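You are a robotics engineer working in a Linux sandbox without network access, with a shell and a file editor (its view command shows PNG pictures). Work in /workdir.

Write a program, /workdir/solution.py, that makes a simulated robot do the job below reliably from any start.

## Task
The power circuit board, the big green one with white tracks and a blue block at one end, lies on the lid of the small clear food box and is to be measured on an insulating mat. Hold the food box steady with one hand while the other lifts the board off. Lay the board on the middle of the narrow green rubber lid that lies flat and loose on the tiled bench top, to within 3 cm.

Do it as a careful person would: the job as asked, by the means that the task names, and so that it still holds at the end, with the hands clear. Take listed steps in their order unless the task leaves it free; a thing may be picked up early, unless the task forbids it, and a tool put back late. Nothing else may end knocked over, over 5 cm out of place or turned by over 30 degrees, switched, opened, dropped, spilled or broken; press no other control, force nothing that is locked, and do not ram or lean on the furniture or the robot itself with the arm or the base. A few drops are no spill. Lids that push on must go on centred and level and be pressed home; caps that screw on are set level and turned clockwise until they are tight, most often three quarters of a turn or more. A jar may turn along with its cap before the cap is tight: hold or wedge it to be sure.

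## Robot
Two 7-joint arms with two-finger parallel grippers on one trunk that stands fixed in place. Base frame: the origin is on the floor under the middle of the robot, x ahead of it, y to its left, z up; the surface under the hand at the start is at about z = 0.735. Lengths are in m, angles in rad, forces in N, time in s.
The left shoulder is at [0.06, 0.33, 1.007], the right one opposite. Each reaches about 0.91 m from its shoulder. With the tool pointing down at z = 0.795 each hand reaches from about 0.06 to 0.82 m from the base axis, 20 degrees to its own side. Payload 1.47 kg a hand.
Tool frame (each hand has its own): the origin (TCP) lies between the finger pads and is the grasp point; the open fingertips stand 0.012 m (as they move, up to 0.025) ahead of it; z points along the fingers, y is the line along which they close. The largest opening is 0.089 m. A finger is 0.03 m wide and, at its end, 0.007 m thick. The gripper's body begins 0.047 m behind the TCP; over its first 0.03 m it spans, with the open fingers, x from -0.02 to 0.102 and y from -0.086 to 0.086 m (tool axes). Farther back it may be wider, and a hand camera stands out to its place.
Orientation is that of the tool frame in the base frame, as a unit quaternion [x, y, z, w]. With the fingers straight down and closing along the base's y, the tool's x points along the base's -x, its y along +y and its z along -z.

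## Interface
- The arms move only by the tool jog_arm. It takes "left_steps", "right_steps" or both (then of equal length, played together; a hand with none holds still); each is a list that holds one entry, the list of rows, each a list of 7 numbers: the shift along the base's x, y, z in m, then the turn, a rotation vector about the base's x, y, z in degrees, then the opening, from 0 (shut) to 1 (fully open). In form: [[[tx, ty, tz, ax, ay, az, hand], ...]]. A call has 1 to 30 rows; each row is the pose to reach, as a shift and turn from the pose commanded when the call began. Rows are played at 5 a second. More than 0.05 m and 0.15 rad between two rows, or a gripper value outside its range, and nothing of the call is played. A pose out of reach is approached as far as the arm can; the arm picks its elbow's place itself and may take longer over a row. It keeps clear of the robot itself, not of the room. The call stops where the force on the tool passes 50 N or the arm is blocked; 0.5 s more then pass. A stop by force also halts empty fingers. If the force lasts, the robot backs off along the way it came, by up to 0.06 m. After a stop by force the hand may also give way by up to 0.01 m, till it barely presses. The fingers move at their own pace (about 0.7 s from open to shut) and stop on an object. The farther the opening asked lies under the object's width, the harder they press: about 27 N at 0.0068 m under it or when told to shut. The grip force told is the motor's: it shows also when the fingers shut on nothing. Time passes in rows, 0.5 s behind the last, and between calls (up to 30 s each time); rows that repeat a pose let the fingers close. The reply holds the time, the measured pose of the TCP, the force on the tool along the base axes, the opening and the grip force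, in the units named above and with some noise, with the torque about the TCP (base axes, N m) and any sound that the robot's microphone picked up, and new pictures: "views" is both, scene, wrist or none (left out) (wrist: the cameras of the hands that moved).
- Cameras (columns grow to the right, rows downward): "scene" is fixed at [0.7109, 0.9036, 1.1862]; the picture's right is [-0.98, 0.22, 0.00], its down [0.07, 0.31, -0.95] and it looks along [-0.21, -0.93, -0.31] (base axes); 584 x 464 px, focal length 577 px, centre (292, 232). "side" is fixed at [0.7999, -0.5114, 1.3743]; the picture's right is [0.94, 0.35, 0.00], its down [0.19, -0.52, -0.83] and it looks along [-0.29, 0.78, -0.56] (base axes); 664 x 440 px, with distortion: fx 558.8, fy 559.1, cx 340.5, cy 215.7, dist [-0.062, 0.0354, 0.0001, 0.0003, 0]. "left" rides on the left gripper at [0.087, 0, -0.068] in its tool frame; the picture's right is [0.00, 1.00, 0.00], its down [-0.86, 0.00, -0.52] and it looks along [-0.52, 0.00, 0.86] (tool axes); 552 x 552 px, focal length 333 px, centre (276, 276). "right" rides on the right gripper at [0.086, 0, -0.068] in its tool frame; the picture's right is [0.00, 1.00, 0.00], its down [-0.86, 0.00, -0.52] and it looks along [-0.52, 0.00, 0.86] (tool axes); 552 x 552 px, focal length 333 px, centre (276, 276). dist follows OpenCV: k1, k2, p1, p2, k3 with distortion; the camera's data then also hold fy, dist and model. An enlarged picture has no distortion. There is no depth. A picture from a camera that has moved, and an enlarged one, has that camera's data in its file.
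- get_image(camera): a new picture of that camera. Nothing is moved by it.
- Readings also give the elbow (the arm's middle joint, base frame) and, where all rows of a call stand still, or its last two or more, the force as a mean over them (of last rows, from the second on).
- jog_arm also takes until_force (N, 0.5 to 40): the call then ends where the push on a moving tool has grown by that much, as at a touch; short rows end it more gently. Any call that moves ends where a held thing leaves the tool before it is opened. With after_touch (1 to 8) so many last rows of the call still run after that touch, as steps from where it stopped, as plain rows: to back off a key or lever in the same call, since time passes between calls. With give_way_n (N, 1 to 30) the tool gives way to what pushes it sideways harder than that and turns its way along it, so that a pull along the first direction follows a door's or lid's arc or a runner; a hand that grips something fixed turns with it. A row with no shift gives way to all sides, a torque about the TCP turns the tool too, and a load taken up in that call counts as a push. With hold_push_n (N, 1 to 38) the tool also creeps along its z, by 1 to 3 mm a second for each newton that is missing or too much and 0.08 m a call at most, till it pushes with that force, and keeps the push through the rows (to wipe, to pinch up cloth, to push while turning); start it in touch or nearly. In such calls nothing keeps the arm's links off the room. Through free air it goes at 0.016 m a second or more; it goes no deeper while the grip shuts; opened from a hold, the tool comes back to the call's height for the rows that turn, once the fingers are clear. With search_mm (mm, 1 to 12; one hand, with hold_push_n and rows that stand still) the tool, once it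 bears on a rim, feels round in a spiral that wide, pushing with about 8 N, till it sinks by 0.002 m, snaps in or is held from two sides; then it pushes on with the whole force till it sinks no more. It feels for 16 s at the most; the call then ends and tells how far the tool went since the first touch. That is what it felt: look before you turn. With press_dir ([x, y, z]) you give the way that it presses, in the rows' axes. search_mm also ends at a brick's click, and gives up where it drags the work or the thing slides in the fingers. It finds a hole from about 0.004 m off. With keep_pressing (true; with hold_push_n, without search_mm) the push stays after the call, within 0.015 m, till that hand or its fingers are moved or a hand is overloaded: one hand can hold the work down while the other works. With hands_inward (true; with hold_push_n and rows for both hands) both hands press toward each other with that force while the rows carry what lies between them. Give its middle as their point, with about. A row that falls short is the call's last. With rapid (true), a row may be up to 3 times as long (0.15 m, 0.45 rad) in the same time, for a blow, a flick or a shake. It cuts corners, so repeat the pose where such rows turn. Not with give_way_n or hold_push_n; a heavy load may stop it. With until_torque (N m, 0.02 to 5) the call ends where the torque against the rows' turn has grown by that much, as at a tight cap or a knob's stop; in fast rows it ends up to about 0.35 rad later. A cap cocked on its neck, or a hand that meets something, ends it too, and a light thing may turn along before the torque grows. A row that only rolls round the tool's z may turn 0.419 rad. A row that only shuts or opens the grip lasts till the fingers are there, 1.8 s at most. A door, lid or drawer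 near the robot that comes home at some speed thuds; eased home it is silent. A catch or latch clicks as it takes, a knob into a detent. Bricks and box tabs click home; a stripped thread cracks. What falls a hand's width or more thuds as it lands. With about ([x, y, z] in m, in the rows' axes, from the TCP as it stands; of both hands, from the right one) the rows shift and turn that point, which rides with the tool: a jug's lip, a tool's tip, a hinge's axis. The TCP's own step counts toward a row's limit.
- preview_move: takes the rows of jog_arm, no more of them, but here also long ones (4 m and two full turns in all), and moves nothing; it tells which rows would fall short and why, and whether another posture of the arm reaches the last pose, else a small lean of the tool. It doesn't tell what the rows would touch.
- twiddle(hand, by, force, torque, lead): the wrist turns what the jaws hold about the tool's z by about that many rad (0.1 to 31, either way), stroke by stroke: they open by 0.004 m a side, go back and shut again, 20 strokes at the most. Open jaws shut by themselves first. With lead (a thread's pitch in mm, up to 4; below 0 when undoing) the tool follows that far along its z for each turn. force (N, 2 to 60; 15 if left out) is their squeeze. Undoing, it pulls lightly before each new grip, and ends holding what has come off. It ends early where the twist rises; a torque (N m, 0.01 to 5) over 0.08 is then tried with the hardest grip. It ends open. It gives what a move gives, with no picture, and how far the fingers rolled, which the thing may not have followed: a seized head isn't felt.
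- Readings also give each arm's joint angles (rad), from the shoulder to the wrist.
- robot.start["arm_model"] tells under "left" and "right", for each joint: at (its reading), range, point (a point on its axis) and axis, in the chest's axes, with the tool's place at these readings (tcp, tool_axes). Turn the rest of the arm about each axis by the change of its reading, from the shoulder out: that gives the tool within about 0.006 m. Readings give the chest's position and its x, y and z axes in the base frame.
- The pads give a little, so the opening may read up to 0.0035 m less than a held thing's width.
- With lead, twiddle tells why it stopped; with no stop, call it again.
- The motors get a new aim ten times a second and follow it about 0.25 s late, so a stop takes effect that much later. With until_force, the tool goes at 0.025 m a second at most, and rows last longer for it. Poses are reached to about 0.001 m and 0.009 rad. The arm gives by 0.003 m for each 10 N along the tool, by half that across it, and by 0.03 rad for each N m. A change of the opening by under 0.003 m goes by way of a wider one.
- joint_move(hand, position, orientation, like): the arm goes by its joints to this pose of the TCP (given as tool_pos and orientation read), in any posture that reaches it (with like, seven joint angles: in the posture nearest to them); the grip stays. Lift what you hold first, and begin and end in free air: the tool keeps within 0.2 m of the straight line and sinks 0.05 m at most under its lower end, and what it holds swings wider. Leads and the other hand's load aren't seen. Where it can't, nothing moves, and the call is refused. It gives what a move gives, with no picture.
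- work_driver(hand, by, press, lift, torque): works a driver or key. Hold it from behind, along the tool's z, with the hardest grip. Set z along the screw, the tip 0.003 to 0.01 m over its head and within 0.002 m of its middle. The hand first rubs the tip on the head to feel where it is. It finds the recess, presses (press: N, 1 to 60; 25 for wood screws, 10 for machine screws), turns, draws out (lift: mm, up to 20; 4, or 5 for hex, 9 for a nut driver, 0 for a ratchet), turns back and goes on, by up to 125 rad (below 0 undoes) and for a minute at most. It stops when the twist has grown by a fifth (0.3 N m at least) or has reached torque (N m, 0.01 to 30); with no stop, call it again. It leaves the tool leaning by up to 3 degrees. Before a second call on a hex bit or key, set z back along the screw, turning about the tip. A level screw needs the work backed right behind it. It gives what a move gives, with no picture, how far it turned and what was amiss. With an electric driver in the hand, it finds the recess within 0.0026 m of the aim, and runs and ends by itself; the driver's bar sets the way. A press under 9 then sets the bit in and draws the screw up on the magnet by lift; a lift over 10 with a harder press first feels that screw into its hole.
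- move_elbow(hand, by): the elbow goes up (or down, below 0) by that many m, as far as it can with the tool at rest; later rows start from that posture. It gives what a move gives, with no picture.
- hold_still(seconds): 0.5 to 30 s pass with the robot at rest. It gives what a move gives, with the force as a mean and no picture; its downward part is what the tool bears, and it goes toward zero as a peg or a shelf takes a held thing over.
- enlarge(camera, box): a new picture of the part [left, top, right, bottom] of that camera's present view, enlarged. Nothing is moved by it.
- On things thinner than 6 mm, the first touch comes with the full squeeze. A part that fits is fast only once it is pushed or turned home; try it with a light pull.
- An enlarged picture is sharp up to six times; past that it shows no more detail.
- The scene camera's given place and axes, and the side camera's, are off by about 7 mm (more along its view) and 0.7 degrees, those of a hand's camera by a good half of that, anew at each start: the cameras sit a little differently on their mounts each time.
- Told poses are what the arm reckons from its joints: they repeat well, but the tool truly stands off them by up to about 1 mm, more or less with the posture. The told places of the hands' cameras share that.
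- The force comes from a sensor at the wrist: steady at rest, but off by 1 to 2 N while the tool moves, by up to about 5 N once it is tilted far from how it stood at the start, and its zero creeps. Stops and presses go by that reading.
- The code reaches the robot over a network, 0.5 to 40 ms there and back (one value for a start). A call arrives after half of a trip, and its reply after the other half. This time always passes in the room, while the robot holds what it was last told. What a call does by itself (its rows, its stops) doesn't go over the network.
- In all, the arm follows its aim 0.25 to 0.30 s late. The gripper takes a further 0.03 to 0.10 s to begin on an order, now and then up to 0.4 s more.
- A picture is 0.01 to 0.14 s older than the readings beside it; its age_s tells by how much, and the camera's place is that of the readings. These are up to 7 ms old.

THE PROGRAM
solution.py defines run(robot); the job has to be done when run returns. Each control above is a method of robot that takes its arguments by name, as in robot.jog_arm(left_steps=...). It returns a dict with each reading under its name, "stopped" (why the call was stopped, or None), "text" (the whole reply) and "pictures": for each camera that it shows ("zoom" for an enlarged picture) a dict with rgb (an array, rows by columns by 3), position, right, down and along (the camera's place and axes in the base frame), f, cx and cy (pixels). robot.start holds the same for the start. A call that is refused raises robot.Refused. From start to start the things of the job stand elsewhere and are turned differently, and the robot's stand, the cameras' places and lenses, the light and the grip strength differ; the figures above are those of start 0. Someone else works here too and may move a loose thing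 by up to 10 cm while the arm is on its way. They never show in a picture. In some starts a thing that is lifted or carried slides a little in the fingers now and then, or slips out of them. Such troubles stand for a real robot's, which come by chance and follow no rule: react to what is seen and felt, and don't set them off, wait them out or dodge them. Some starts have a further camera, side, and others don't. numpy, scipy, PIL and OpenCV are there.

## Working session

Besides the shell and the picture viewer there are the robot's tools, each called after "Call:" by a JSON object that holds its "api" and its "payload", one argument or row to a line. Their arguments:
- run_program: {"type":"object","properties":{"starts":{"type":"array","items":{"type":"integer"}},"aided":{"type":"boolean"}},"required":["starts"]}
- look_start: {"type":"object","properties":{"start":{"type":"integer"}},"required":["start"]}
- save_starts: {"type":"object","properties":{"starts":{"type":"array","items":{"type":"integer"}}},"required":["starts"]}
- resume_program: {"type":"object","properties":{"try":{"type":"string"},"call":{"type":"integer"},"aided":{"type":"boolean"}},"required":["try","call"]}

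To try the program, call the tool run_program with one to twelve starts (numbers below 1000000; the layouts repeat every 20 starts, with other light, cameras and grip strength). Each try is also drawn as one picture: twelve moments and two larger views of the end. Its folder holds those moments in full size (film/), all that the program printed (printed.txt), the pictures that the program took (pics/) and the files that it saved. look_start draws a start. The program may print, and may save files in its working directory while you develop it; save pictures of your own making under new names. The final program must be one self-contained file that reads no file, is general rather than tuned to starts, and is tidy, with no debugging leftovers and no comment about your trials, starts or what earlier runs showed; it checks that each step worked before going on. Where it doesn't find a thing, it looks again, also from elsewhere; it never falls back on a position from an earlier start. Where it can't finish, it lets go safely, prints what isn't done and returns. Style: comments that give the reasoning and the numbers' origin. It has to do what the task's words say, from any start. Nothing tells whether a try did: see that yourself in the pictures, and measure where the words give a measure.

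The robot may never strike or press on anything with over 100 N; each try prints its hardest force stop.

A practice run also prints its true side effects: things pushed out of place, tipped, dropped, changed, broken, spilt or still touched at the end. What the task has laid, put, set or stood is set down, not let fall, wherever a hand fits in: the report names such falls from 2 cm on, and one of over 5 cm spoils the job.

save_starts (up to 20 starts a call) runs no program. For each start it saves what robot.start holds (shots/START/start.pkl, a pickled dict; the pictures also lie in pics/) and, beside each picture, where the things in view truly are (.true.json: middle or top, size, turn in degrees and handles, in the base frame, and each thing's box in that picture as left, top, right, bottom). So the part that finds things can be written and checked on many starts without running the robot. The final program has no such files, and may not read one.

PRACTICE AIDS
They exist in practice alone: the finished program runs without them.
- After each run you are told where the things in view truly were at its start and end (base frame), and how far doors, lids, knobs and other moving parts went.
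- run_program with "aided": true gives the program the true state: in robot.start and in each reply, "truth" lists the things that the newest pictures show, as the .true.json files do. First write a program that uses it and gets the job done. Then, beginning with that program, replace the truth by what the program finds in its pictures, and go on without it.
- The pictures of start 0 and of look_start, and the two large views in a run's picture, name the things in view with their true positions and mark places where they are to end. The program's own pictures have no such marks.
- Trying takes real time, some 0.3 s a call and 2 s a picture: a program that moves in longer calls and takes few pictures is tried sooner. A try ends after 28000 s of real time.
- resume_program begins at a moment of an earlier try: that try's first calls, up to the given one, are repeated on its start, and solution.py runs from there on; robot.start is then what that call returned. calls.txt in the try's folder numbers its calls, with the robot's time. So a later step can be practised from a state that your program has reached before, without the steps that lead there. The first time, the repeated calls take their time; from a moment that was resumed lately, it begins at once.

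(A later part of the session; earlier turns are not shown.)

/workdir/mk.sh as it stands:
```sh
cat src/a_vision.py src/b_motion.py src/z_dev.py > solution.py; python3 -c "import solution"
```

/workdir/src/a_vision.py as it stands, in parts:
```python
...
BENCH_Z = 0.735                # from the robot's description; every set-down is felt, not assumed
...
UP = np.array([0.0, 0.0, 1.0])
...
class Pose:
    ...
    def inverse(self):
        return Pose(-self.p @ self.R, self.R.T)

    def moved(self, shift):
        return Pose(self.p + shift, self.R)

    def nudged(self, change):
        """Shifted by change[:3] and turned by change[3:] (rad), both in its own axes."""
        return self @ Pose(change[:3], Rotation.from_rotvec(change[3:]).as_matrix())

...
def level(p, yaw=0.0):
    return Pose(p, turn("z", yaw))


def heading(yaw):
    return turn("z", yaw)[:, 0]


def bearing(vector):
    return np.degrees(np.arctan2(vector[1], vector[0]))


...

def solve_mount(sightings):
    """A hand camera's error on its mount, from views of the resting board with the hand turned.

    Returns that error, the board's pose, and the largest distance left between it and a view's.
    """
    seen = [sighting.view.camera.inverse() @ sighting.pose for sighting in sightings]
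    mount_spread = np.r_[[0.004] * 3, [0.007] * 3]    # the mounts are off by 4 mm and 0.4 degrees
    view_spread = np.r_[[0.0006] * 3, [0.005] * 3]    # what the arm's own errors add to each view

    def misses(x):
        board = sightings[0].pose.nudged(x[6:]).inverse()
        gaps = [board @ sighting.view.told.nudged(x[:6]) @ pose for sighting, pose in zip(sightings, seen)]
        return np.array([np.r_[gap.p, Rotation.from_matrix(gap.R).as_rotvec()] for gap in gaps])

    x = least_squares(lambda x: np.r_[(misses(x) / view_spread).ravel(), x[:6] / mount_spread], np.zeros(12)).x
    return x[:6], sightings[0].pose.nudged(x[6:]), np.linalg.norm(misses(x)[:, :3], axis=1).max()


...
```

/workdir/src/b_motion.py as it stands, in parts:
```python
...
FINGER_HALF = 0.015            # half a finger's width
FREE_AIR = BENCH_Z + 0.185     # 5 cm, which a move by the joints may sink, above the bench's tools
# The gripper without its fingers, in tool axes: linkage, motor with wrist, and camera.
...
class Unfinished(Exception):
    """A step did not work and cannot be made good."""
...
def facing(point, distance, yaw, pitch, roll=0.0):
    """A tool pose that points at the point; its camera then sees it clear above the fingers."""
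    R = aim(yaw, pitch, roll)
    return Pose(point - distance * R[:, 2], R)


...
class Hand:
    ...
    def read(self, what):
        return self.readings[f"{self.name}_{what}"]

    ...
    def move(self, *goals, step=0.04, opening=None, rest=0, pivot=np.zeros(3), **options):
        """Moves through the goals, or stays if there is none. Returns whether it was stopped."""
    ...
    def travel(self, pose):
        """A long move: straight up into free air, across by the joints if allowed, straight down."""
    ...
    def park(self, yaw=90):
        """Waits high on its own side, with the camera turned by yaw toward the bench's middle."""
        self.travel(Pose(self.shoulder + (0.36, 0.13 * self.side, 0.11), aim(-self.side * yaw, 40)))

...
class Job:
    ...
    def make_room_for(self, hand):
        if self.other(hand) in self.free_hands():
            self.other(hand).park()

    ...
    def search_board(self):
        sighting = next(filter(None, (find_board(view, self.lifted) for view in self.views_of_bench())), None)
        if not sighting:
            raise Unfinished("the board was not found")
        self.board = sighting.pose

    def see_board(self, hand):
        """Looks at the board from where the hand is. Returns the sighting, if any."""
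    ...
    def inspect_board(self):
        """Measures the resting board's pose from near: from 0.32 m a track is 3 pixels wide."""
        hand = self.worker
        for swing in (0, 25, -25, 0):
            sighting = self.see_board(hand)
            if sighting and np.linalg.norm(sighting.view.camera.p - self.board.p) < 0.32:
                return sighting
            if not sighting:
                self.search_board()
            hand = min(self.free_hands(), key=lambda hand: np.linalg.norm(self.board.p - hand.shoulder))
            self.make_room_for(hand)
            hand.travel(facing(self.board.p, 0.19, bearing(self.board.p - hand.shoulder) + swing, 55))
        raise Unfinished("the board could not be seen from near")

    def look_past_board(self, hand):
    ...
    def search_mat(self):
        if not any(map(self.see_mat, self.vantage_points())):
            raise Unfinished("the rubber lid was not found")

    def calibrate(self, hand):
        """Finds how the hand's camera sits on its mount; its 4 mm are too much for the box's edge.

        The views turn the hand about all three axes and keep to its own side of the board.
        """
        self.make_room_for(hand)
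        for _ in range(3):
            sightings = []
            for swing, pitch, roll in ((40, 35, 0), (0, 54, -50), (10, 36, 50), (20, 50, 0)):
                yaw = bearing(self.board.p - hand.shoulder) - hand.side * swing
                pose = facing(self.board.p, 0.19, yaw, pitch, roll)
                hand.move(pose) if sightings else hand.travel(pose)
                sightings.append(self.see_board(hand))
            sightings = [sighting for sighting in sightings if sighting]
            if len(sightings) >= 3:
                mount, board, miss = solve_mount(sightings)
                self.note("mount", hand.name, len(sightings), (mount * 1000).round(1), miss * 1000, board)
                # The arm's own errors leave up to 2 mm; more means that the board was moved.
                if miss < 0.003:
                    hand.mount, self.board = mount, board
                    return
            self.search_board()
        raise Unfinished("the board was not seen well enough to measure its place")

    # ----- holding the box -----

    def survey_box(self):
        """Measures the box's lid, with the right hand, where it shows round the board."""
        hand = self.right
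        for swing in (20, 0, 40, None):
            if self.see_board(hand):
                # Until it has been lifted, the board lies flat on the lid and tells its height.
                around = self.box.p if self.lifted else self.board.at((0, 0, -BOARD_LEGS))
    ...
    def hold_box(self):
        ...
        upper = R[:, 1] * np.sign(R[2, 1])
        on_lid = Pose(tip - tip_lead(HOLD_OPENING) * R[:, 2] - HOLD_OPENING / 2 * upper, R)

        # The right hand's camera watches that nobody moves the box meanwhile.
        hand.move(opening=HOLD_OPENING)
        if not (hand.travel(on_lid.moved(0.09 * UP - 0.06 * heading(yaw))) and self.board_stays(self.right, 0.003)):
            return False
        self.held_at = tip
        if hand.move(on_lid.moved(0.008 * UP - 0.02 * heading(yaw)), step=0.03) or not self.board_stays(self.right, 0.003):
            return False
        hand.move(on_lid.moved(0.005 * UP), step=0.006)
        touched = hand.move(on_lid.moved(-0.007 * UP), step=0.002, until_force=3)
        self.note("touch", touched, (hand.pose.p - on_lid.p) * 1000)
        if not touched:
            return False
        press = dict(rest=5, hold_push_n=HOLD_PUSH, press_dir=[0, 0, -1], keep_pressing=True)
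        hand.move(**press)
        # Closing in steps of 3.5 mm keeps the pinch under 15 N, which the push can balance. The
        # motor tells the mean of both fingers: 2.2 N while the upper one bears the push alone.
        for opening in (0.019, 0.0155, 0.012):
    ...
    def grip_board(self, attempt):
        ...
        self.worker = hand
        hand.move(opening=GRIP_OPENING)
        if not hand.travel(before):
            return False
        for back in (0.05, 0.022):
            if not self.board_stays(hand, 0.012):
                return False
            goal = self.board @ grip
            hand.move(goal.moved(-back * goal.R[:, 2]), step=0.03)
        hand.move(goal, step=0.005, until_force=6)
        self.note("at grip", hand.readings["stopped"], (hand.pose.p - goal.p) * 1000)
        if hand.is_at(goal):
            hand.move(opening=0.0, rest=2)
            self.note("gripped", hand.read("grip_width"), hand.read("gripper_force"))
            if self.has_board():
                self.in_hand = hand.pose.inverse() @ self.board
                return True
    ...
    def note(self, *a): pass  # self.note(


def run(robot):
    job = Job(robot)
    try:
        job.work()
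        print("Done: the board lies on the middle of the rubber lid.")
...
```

```bash
cd /workdir; python3 - <<'E'
s=open('src/a_vision.py').read()
i=s.index('def solve_mount('); j=s.index('# ----',i)
s=s[:i]+'''def solve_mounts(groups):
    """The hand cameras' errors on their mounts, from a group of views of the resting board each.

    Solved together, each camera checks the other along its line of sight, where it is least sure.
    Returns the errors, the board's pose, and the largest distance left between it and a view's.
    """
    guess = groups[0][0].pose
    mount_spread = np.r_[[0.004] * 3, [0.007] * 3]    # the mounts are off by 4 mm and 0.4 degrees
    view_spread = np.r_[[0.001] * 3, [0.004] * 3]     # what the arm's own errors add to each view

    def misses(board, mounts):
        gaps = [guess.nudged(board).inverse() @ seen.view.told.nudged(mount) @ seen.view.camera.inverse() @ seen.pose
                for mount, group in zip(mounts, groups) for seen in group]
        return np.array([np.r_[gap.p, Rotation.from_matrix(gap.R).as_rotvec()] for gap in gaps])

    def costs(x):
        board, *mounts = x.reshape(-1, 6)
        return np.r_[misses(board, mounts) / view_spread, mounts / mount_spread].ravel()

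    board, *mounts = least_squares(costs, np.zeros(6 + 6 * len(groups))).x.reshape(-1, 6)
    return mounts, guess.nudged(board), np.linalg.norm(misses(board, mounts)[:, :3], axis=1).max()


'''+s[j:]
open('src/a_vision.py','w').write(s)

s=open('src/b_motion.py').read()
i=s.index('    def calibrate(self, hand):'); j=s.index('    # ----- holding the box')
s=s[:i]+'''    def circle_board(self, hand):
        """Sightings with the hand turned about all three axes, from its own side of the board."""
        self.make_room_for(hand)
        sightings = []
        for swing, pitch, roll in ((40, 35, 0), (0, 54, -50), (10, 36, 50), (20, 50, 0)):
            pose = facing(self.board.p, 0.19, bearing(self.board.p - hand.shoulder) - hand.side * swing, pitch, roll)
            if not sightings:
                hand.travel(pose)
            hand.move(pose, rest=SETTLE)
            sightings.append(self.see_board(hand))
        return list(filter(None, sightings))

    def calibrate(self):
        """Finds how the hands' cameras sit on their mounts; 4 mm are too much for the box's edge."""
        for _ in range(3):
            self.search_board()
            groups = [self.circle_board(hand) for hand in self.hands]
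            if min(map(len, groups)) >= 3:
                mounts, board, miss = solve_mounts(groups)
                self.note("mount", "both", sum(map(len, groups)), (mounts[1] * 1000).round(1), miss * 1000, board)
                # The arms' own errors leave up to 2.5 mm; much more means that the board was moved.
                if miss < 0.004:
                    (self.left.mount, self.right.mount), self.board = mounts, board
                    return
        raise Unfinished("the board was not seen well enough to measure its place")

'''+s[j:]
s=s.replace('''        self.search_board()
        self.calibrate(self.left)
        self.left.park()
        self.search_mat()
        self.calibrate(self.right)
''','''        self.calibrate()
        self.search_mat()
''')
s=s.replace('''FREE_AIR = BENCH_Z''','''SETTLE = 2                     # rows of rest before a measuring picture, which may be 0.14 s old
FREE_AIR = BENCH_Z''')
s=s.replace("hand.move(goal.moved(-back * goal.R[:, 2]), step=0.03)","hand.move(goal.moved(-back * goal.R[:, 2]), step=0.03, rest=SETTLE)")
s=s.replace("on_lid.moved(0.008 * UP - 0.02 * heading(yaw))","on_lid.moved(0.012 * UP - 0.02 * heading(yaw))")
s=s.replace('''        hand.move(on_lid.moved(0.005 * UP), step=0.006)
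        touched = hand.move(on_lid.moved(-0.007 * UP), step=0.002, until_force=3)''','''        # The lid's height is known to 4 mm, so the last of the way is felt.
        hand.move(on_lid.moved(0.007 * UP), step=0.006)
        touched = hand.move(on_lid.moved(-0.013 * UP), step=0.002, until_force=3)''')
open('src/b_motion.py','w').write(s)
E
cat > src/y_inject.py <<'E'


# ===== dev: pretend that the mat or box was last seen elsewhere =====
import os as _os
_S = int(_os.getcwd().split("start")[-1]) if "start" in _os.getcwd() else 0
_MODE = _S // 1000
_see_mat = Job.see_mat
def _see_mat_late(self, hands):
    # until the given look, the mat seems to lie elsewhere, as if it were moved just before that look
    if self.in_hand and not getattr(self, "_over", False) and _MODE in (1, 2, 3):
        self._n = getattr(self, "_n", 0) + 1
        if self._n == 1:
            _see_mat(self, hands)
            a = (_S * 47) % 360
            self.mat = level(self.mat.p + (0.1 if _S % 2 else 0.04) * heading(a), self.mat.yaw + 20)
            self.note("inject", self.mat)
            return True
        if self._n <= _MODE:
            if self._n == 3: self._over = True
            return True
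        self._over = True
    return _see_mat(self, hands)
Job.see_mat = _see_mat_late
E
cat src/a_vision.py src/b_motion.py src/y_inject.py src/z_dev.py > solution.py; python3 -c "import solution"
```

```text
(no output)
```

Call:
{"api": "run_program", "payload": {
  "starts": [221,1003,2004,2011,3008,3015],
  "aided": true
}}

```text
start 221: the program ran to its end; ended at 75 s after 73 calls; force stops 0; side effects: none; picture: runs/014_start221/film.png
truly, at the start (base frame, m): small food box middle [0.855, 0.056, 0.797], turned -112.0 degrees; power circuit board middle [0.844, 0.061, 0.829], turned -77.0 degrees; spare green lid middle [0.496, 0.272, 0.737], turned 4.0 degrees; soldering gun plug middle [0.568, -0.075, 0.773], turned -99.0 degrees; power strip switch middle [0.599, -0.08, 0.765], turned to 12.0 degrees (shut -12.0, open 12.0); soldering gun cord middle [0.629, -0.071, 0.758]; power strip middle [0.647, -0.087, 0.748], turned -99.0 degrees; black clip lead middle [0.719, 0.142, 0.752]; red clip lead middle [0.717, 0.128, 0.75]
truly, at the end (base frame, m): small food box middle [0.854, 0.056, 0.797], turned -112.0 degrees; power circuit board middle [0.497, 0.272, 0.751], turned -86.0 degrees; spare green lid middle [0.496, 0.272, 0.737], turned 4.0 degrees; soldering gun plug middle [0.568, -0.075, 0.773], turned -99.0 degrees; power strip switch middle [0.599, -0.08, 0.765], turned to 12.0 degrees (shut -12.0, open 12.0); soldering gun cord middle [0.629, -0.071, 0.758]; red clip lead middle [0.717, 0.128, 0.75]; black clip lead middle [0.719, 0.142, 0.752]; red multimeter probe middle [0.72, 0.065, 0.739], turned 70.0 degrees; power strip middle [0.647, -0.087, 0.748], turned -99.0 degrees; crocodile clip middle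 [0.77, 0.112, 0.782], turned -40.0 degrees; red clip jaw middle [0.769, 0.113, 0.787], turned to -0.0 degrees (shut 0.0, open 28.0); crocodile clip middle [0.785, 0.128, 0.782], turned 10.0 degrees; black clip jaw middle [0.784, 0.128, 0.787], turned to -0.0 degrees (shut 0.0, open 28.0); green carrier bag middle [0.658, 0.587, 0.762]
truly, parts that move: power strip switch turns from -12 (shut) to 12 (open) degrees: 12 at the start, 12 to 12 on the way, 12 at the end; black clip jaw turns from 0 (shut) to 28 (open) degrees: -0 at the start, -0 to -0 on the way, -0 at the end; red clip jaw turns from 0 (shut) to 28 (open) degrees: -0 at the start, -0 to -0 on the way, -0 at the end; front stand clip turns from 0 (shut) to 28 (open) degrees: -0 at the start, -0 to -0 on the way, -0 at the end; soldering gun trigger slides from 0 (shut) to 4 (open) mm: -0 at the start, -0 to -0 on the way, -0 at the end; combination pliers handle turns from 0 (shut) to 32 (open) degrees: -0 at the start, -0 to -0 on the way, -0 at the end; long nose pliers handle turns from 0 (shut) to 32 (open) degrees: 0 at the start, 0 to 0 on the way, 0 at the end
Done: the board lies on the middle of the rubber lid.

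start 1003: the program ran to its end; ended at 80 s after 81 calls; force stops 0; side effects: none; picture: runs/014_start1003/film.png
truly, at the start (base frame, m): small food box middle [0.855, 0.106, 0.797], turned -112.0 degrees; power circuit board middle [0.844, 0.111, 0.829], turned -77.0 degrees; spare green lid middle [0.483, 0.245, 0.737], turned -78.0 degrees; soldering gun plug middle [0.568, -0.025, 0.773], turned -99.0 degrees; power strip switch middle [0.6, -0.03, 0.765], turned to 12.0 degrees (shut -12.0, open 12.0); soldering gun cord middle [0.629, -0.021, 0.758]; power strip middle [0.647, -0.037, 0.748], turned -99.0 degrees; black clip lead middle [0.719, 0.192, 0.752]; red clip lead middle [0.717, 0.178, 0.75]; steel cap middle [0.741, -0.177, 0.743], turned -90.0 degrees; steel wire middle [0.797, -0.1, 0.782], turned -90.0 degrees; red analogue probe middle [0.781, -0.066, 0.784], turned -161.0 degrees; red multimeter probe middle [0.72, 0.115, 0.739], turned 70.0 degrees; thermostat middle [0.79, -0.186, 0.79], turned -55.0 degrees; red clip jaw middle [0.769, 0.163, 0.787], turned to -0.0 degrees (shut 0.0, open 28.0); crocodile clip middle [0.77, 0.162, 0.782], turned -40.0 degrees
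truly, at the end (base frame, m): small food box middle [0.854, 0.106, 0.797], turned -112.0 degrees; power circuit board middle [0.484, 0.245, 0.751], turned 11.0 degrees; spare green lid middle [0.483, 0.245, 0.737], turned -78.0 degrees; soldering gun plug middle [0.568, -0.025, 0.773], turned -99.0 degrees; power strip switch middle [0.6, -0.03, 0.765], turned to 12.0 degrees (shut -12.0, open 12.0); soldering gun cord middle [0.629, -0.021, 0.758]; power strip middle [0.647, -0.037, 0.748], turned -99.0 degrees; red multimeter probe middle [0.72, 0.115, 0.739], turned 70.0 degrees; red clip lead middle [0.717, 0.178, 0.75]; black clip lead middle [0.719, 0.192, 0.752]; crocodile clip middle [0.77, 0.162, 0.782], turned -40.0 degrees; red clip jaw middle [0.769, 0.163, 0.787], turned to -0.0 degrees (shut 0.0, open 28.0); crocodile clip middle [0.785, 0.178, 0.782], turned 10.0 degrees; black clip jaw middle [0.784, 0.178, 0.787], turned to -0.0 degrees (shut 0.0, open 28.0); black analogue probe middle [0.803, 0.028, 0.784], turned 122.0 degrees; red analogue probe middle [0.781, -0.066, 0.784], turned -161.0 degrees
truly, parts that move: power strip switch turns from -12 (shut) to 12 (open) degrees: 12 at the start, 12 to 12 on the way, 12 at the end; red clip jaw turns from 0 (shut) to 28 (open) degrees: -0 at the start, -0 to -0 on the way, -0 at the end; black clip jaw turns from 0 (shut) to 28 (open) degrees: -0 at the start, -0 to -0 on the way, -0 at the end; soldering gun trigger slides from 0 (shut) to 4 (open) mm: -0 at the start, -0 to -0 on the way, -0 at the end; combination pliers handle turns from 0 (shut) to 32 (open) degrees: -0 at the start, -0 to -0 on the way, -0 at the end
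Done: the board lies on the middle of the rubber lid.

start 2004: the program ran to its end; ended at 85 s after 85 calls; force stops 0; side effects: none; picture: runs/014_start2004/film.png
truly, at the start (base frame, m): small food box middle [0.805, 0.056, 0.797], turned -112.0 degrees; power circuit board middle [0.794, 0.061, 0.829], turned -77.0 degrees; spare green lid middle [0.365, 0.212, 0.737], turned -166.0 degrees; soldering gun plug middle [0.518, -0.075, 0.773], turned -99.0 degrees; power strip switch middle [0.549, -0.08, 0.765], turned to 12.0 degrees (shut -12.0, open 12.0); soldering gun cord middle [0.579, -0.071, 0.758]; power strip middle [0.597, -0.087, 0.748], turned -99.0 degrees; black clip lead middle [0.669, 0.142, 0.752]; red clip lead middle [0.667, 0.128, 0.75]; red clip jaw middle [0.719, 0.113, 0.787], turned to -0.0 degrees (shut 0.0, open 28.0); crocodile clip middle [0.72, 0.112, 0.782], turned -40.0 degrees; black multimeter lead middle [0.753, 0.206, 0.776]; long nose pliers middle [0.779, 0.319, 0.785], turned -98.0 degrees; black clip jaw middle [0.734, 0.128, 0.787], turned to -0.0 degrees (shut 0.0, open 28.0); crocodile clip middle [0.735, 0.128, 0.782], turned 10.0 degrees; key scrap board middle [0.625, 0.505, 0.746], turned -80.0 degrees
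truly, at the end (base frame, m): small food box middle [0.806, 0.055, 0.797], turned -112.0 degrees; power circuit board middle [0.364, 0.212, 0.751], turned -77.0 degrees; spare green lid middle [0.365, 0.212, 0.737], turned -166.0 degrees; soldering gun plug middle [0.518, -0.075, 0.773], turned -99.0 degrees; power strip switch middle [0.549, -0.08, 0.765], turned to 12.0 degrees (shut -12.0, open 12.0); soldering gun cord middle [0.579, -0.071, 0.758]; power strip middle [0.597, -0.087, 0.748], turned -99.0 degrees; green carrier bag middle [0.608, 0.587, 0.762]; key scrap board middle [0.625, 0.505, 0.746], turned -80.0 degrees; yellow scrap board middle [0.648, 0.528, 0.758], turned -58.0 degrees; red multimeter probe middle [0.67, 0.065, 0.739], turned 70.0 degrees; red clip lead middle [0.667, 0.128, 0.75]; black clip lead middle [0.669, 0.142, 0.752]
truly, parts that move: power strip switch turns from -12 (shut) to 12 (open) degrees: 12 at the start, 12 to 12 on the way, 12 at the end; red clip jaw turns from 0 (shut) to 28 (open) degrees: -0 at the start, -0 to -0 on the way, -0 at the end; black clip jaw turns from 0 (shut) to 28 (open) degrees: -0 at the start, -0 to -0 on the way, -0 at the end; long nose pliers handle turns from 0 (shut) to 32 (open) degrees: 0 at the start, 0 to 0 on the way, 0 at the end; front stand clip turns from 0 (shut) to 28 (open) degrees: -0 at the start, -0 to -0 on the way, -0 at the end; soldering gun trigger slides from 0 (shut) to 4 (open) mm: -0 at the start, -0 to -0 on the way, -0 at the end; combination pliers handle turns from 0 (shut) to 32 (open) degrees: -0 at the start, -0 to -0 on the way, -0 at the end
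Done: the board lies on the middle of the rubber lid.

start 2011: the program ran to its end; ended at 83 s after 82 calls; force stops 0; side effects: none; picture: runs/014_start2011/film.png
truly, at the start (base frame, m): small food box middle [0.855, 0.006, 0.797], turned -112.0 degrees; power circuit board middle [0.844, 0.011, 0.829], turned -77.0 degrees; spare green lid middle [0.409, 0.041, 0.737], turned -48.0 degrees; soldering gun plug middle [0.568, -0.125, 0.773], turned -99.0 degrees; power strip switch middle [0.599, -0.13, 0.765], turned to 12.0 degrees (shut -12.0, open 12.0); soldering gun cord middle [0.629, -0.121, 0.758]; power strip middle [0.647, -0.137, 0.748], turned -99.0 degrees; red multimeter probe middle [0.72, 0.015, 0.739], turned 70.0 degrees; black clip lead middle [0.719, 0.092, 0.752]; red clip lead middle [0.717, 0.078, 0.75]; red analogue probe middle [0.781, -0.166, 0.784], turned -161.0 degrees; steel wire middle [0.797, -0.2, 0.782], turned -90.0 degrees; steel cap middle [0.741, -0.277, 0.743], turned -90.0 degrees; red clip jaw middle [0.769, 0.063, 0.787], turned to -0.0 degrees (shut 0.0, open 28.0); crocodile clip middle [0.77, 0.062, 0.782], turned -40.0 degrees; black analogue probe middle [0.803, -0.072, 0.784], turned 122.0 degrees
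truly, at the end (base frame, m): small food box middle [0.853, 0.006, 0.797], turned -112.0 degrees; power circuit board middle [0.409, 0.039, 0.751], turned 42.0 degrees; spare green lid middle [0.409, 0.041, 0.737], turned -48.0 degrees; soldering gun plug middle [0.568, -0.125, 0.773], turned -99.0 degrees; power strip switch middle [0.599, -0.13, 0.765], turned to 12.0 degrees (shut -12.0, open 12.0); soldering gun cord middle [0.629, -0.121, 0.758]; power strip middle [0.647, -0.137, 0.748], turned -99.0 degrees; red multimeter probe middle [0.72, 0.015, 0.739], turned 70.0 degrees; steel cap middle [0.741, -0.277, 0.743], turned -90.0 degrees; red clip lead middle [0.717, 0.078, 0.75]; red analogue probe middle [0.781, -0.166, 0.784], turned -161.0 degrees; steel wire middle [0.797, -0.2, 0.782], turned -90.0 degrees; black clip lead middle [0.719, 0.092, 0.752]; black analogue probe middle [0.803, -0.072, 0.784], turned 122.0 degrees; red clip jaw middle [0.769, 0.063, 0.787], turned to -0.0 degrees (shut 0.0, open 28.0); crocodile clip middle [0.77, 0.062, 0.782], turned -40.0 degrees
truly, parts that move: power strip switch turns from -12 (shut) to 12 (open) degrees: 12 at the start, 12 to 12 on the way, 12 at the end; red clip jaw turns from 0 (shut) to 28 (open) degrees: -0 at the start, -0 to -0 on the way, -0 at the end; black clip jaw turns from 0 (shut) to 28 (open) degrees: -0 at the start, -0 to -0 on the way, -0 at the end; front stand clip turns from 0 (shut) to 28 (open) degrees: -0 at the start, -0 to -0 on the way, -0 at the end; clip bar turns from -30 (shut) to 30 (open) degrees: -0 at the start, -0 to -0 on the way, -0 at the end; soldering gun trigger slides from 0 (shut) to 4 (open) mm: -0 at the start, -0 to -0 on the way, -0 at the end; combination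 pliers handle turns from 0 (shut) to 32 (open) degrees: -0 at the start, -0 to -0 on the way, -0 at the end
Done: the board lies on the middle of the rubber lid.

start 3008: the program ran to its end; ended at 106 s after 110 calls; force stops 0; side effects: none; picture: runs/014_start3008/film.png
truly, at the start (base frame, m): small food box middle [0.805, 0.056, 0.797], turned -112.0 degrees; power circuit board middle [0.794, 0.061, 0.829], turned -77.0 degrees; spare green lid middle [0.32, 0.17, 0.737], turned -45.0 degrees; soldering gun plug middle [0.518, -0.075, 0.773], turned -99.0 degrees; power strip switch middle [0.549, -0.08, 0.765], turned to 12.0 degrees (shut -12.0, open 12.0); soldering gun cord middle [0.579, -0.071, 0.758]; power strip middle [0.597, -0.087, 0.748], turned -99.0 degrees; key scrap board middle [0.625, 0.505, 0.746], turned -80.0 degrees; black clip lead middle [0.669, 0.142, 0.752]; yellow scrap board middle [0.648, 0.528, 0.758], turned -58.0 degrees; long nose pliers middle [0.779, 0.319, 0.785], turned -98.0 degrees; long nose pliers handle middle [0.765, 0.34, 0.785], turned to 0.0 degrees (shut 0.0, open 32.0); red clip lead middle [0.667, 0.128, 0.75]; black multimeter lead middle [0.753, 0.206, 0.776]; green carrier bag middle [0.608, 0.587, 0.762]; red clip jaw middle [0.719, 0.113, 0.787], turned to -0.0 degrees (shut 0.0, open 28.0)
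truly, at the end (base frame, m): small food box middle [0.806, 0.055, 0.797], turned -112.0 degrees; power circuit board middle [0.322, 0.171, 0.751], turned -135.0 degrees; spare green lid middle [0.32, 0.17, 0.737], turned -45.0 degrees; soldering gun plug middle [0.518, -0.075, 0.773], turned -99.0 degrees; fan cord middle [0.622, -0.487, 0.742]; power strip switch middle [0.549, -0.08, 0.765], turned to 12.0 degrees (shut -12.0, open 12.0)
truly, parts that move: power strip switch turns from -12 (shut) to 12 (open) degrees: 12 at the start, 12 to 12 on the way, 12 at the end; long nose pliers handle turns from 0 (shut) to 32 (open) degrees: 0 at the start, 0 to 0 on the way, 0 at the end; red clip jaw turns from 0 (shut) to 28 (open) degrees: -0 at the start, -0 to -0 on the way, -0 at the end; cooker power key slides from 0 (shut) to 2 (open) mm: -0 at the start, -0 to -0 on the way, -0 at the end; black clip jaw turns from 0 (shut) to 28 (open) degrees: -0 at the start, -0 to -0 on the way, -0 at the end; front stand clip turns from 0 (shut) to 28 (open) degrees: -0 at the start, -0 to -0 on the way, -0 at the end; soldering gun trigger slides from 0 (shut) to 4 (open) mm: -0 at the start, -0 to -0 on the way, -0 at the end; combination pliers handle turns from 0 (shut) to 32 (open) degrees: -0 at the start, -0 to -0 on the way, -0 at the end
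Done: the board lies on the middle of the rubber lid.

start 3015: the program ran to its end; ended at 112 s after 107 calls; force stops 0; side effects: none; picture: runs/014_start3015/film.png
truly, at the start (base frame, m): small food box middle [0.805, 0.056, 0.797], turned -112.0 degrees; power circuit board middle [0.794, 0.061, 0.829], turned -77.0 degrees; spare green lid middle [0.341, 0.084, 0.737], turned -30.0 degrees; soldering gun plug middle [0.518, -0.075, 0.773], turned -99.0 degrees; power strip switch middle [0.549, -0.08, 0.765], turned to 12.0 degrees (shut -12.0, open 12.0); soldering gun cord middle [0.579, -0.071, 0.758]; power strip middle [0.597, -0.087, 0.748], turned -99.0 degrees; black clip lead middle [0.669, 0.142, 0.752]; red clip lead middle [0.667, 0.128, 0.75]; red clip jaw middle [0.719, 0.113, 0.787], turned to -0.0 degrees (shut 0.0, open 28.0); crocodile clip middle [0.72, 0.112, 0.782], turned -40.0 degrees; black clip jaw middle [0.734, 0.128, 0.787], turned to -0.0 degrees (shut 0.0, open 28.0); crocodile clip middle [0.735, 0.128, 0.782], turned 10.0 degrees; black multimeter lead middle [0.753, 0.206, 0.776]; black multimeter probe middle [0.779, 0.178, 0.784], turned 1.0 degrees; long nose pliers middle [0.779, 0.319, 0.785], turned -98.0 degrees
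truly, at the end (base frame, m): small food box middle [0.806, 0.052, 0.797], turned -113.0 degrees; power circuit board middle [0.342, 0.084, 0.751], turned -119.0 degrees; spare green lid middle [0.341, 0.084, 0.737], turned -30.0 degrees; soldering gun plug middle [0.518, -0.075, 0.773], turned -99.0 degrees; black clip lead middle [0.669, 0.142, 0.752]; red clip lead middle [0.667, 0.128, 0.75]; power strip switch middle [0.549, -0.08, 0.765], turned to 12.0 degrees (shut -12.0, open 12.0); soldering gun cord middle [0.579, -0.071, 0.758]; red multimeter probe middle [0.67, 0.065, 0.739], turned 70.0 degrees; crocodile clip middle [0.72, 0.112, 0.782], turned -40.0 degrees; red clip jaw middle [0.719, 0.113, 0.787], turned to -0.0 degrees (shut 0.0, open 28.0); fan cord middle [0.622, -0.487, 0.742]; crocodile clip middle [0.735, 0.128, 0.782], turned 10.0 degrees; black clip jaw middle [0.734, 0.128, 0.787], turned to -0.0 degrees (shut 0.0, open 28.0); power strip middle [0.597, -0.087, 0.748], turned -99.0 degrees; black multimeter lead middle [0.753, 0.206, 0.776]
truly, parts that move: power strip switch turns from -12 (shut) to 12 (open) degrees: 12 at the start, 12 to 12 on the way, 12 at the end; red clip jaw turns from 0 (shut) to 28 (open) degrees: -0 at the start, -0 to -0 on the way, -0 at the end; black clip jaw turns from 0 (shut) to 28 (open) degrees: -0 at the start, -0 to -0 on the way, -0 at the end; long nose pliers handle turns from 0 (shut) to 32 (open) degrees: 0 at the start, 0 to 0 on the way, 0 at the end; front stand clip turns from 0 (shut) to 28 (open) degrees: -0 at the start, -0 to -0 on the way, -0 at the end; soldering gun trigger slides from 0 (shut) to 4 (open) mm: -0 at the start, -0 to -0 on the way, -0 at the end; combination pliers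 handle turns from 0 (shut) to 32 (open) degrees: -0 at the start, -0 to -0 on the way, -0 at the end
Done: the board lies on the middle of the rubber lid.
```

```bash
cd /workdir; sh sm.sh 014
```

```text
== runs/014_start221
m8/1.3 e-0.5,-0.4,3.3 | touch T -3.1 | held 0.019 0.0224 6.7 | grip right 59.99 | 54.4 hold 0.0224 6.3 6.1 | lay 3.263 3.263 0 | chk 2.403 -0.1302
== runs/014_start1003
m8/0.9 e-1.1,-0.9,2.5 | touch T -2.5 | held 0.019 0.0228 8.4 | pv | grip right 52.08 | 55.9 hold 0.0224 7.1 6.2 | 65.2 inject (0.578 0.212 0.740 y122 t0.0) err -83.1 139.6 -75.5 y18.8 | lay 121.3 121.3 0 | lay 101 101 0 | chk 0.359 -0.6882
== runs/014_start2004
m8/1.5 e-1.0,-1.1,2.4 | touch T -1.8 | held 0.019 0.022 5.7 | held 0.0155 0.0194 8.9 | grip right 60.18 | 61.3 hold 0.0184 7 6.7 | 70.4 inject (0.339 0.181 0.740 y34 t0.0) err -271.5 160.2 -75.5 y21.1 | lay 33.79 33.79 0 | lay 13.05 13.05 0 | chk 2.45 -0.742
== runs/014_start2011
m8/1.0 e0.4,-0.3,1.3 | touch T -1.3 | held 0.019 0.0224 7.6 | grip right 60.01 | 54.3 hold 0.0224 7 6.3 | 63.7 inject (0.313 0.010 0.740 y152 t0.0) err -347.8 37.9 -76.5 y-40.8 | lay -27.7 -27.7 0 | lay 131.7 131.7 0 | chk 1.983 -0.2999
== runs/014_start3008
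m8/0.8 e-2.0,0.2,2.1 | touch T -3.5 | held 0.019 0.0207 5 | held 0.0155 0.0189 7.7 | grip right 60.18 | 58.4 hold 0.0185 6.6 6.4 | 66.8 inject (0.308 0.130 0.740 y155 t0.0) err -301.8 108.7 -74.5 y-37.8 | lay -23.49 -23.49 0 | SLID 70.4 [-0.9 0.8 -3.4] 2.667 | chk 46.7 20.07 | pv | pv | grip left 69.2 | 96.0 hold 0.064 26.3 -1.5 | lay -44.88 -44.88 0 | chk 0.4271 -1.093
== runs/014_start3015
m8/1.1 e-1.5,-1.7,2.1 | touch T -2.3 | held 0.019 0.022 5.7 | held 0.0155 0.0192 9.4 | grip right 60.13 | 62.4 hold 0.0188 7.9 6 | 70.2 inject (0.269 0.011 0.740 y170 t0.0) err -340.9 -12.8 -75.5 y-21.8 | lay -9.238 -9.238 0 | chk 102.2 21.95 | grip left 60.18 | 100.7 hold 0.064 25.9 -2 | lay -29.9 -29.9 0 | chk 0.1762 0.4399
```

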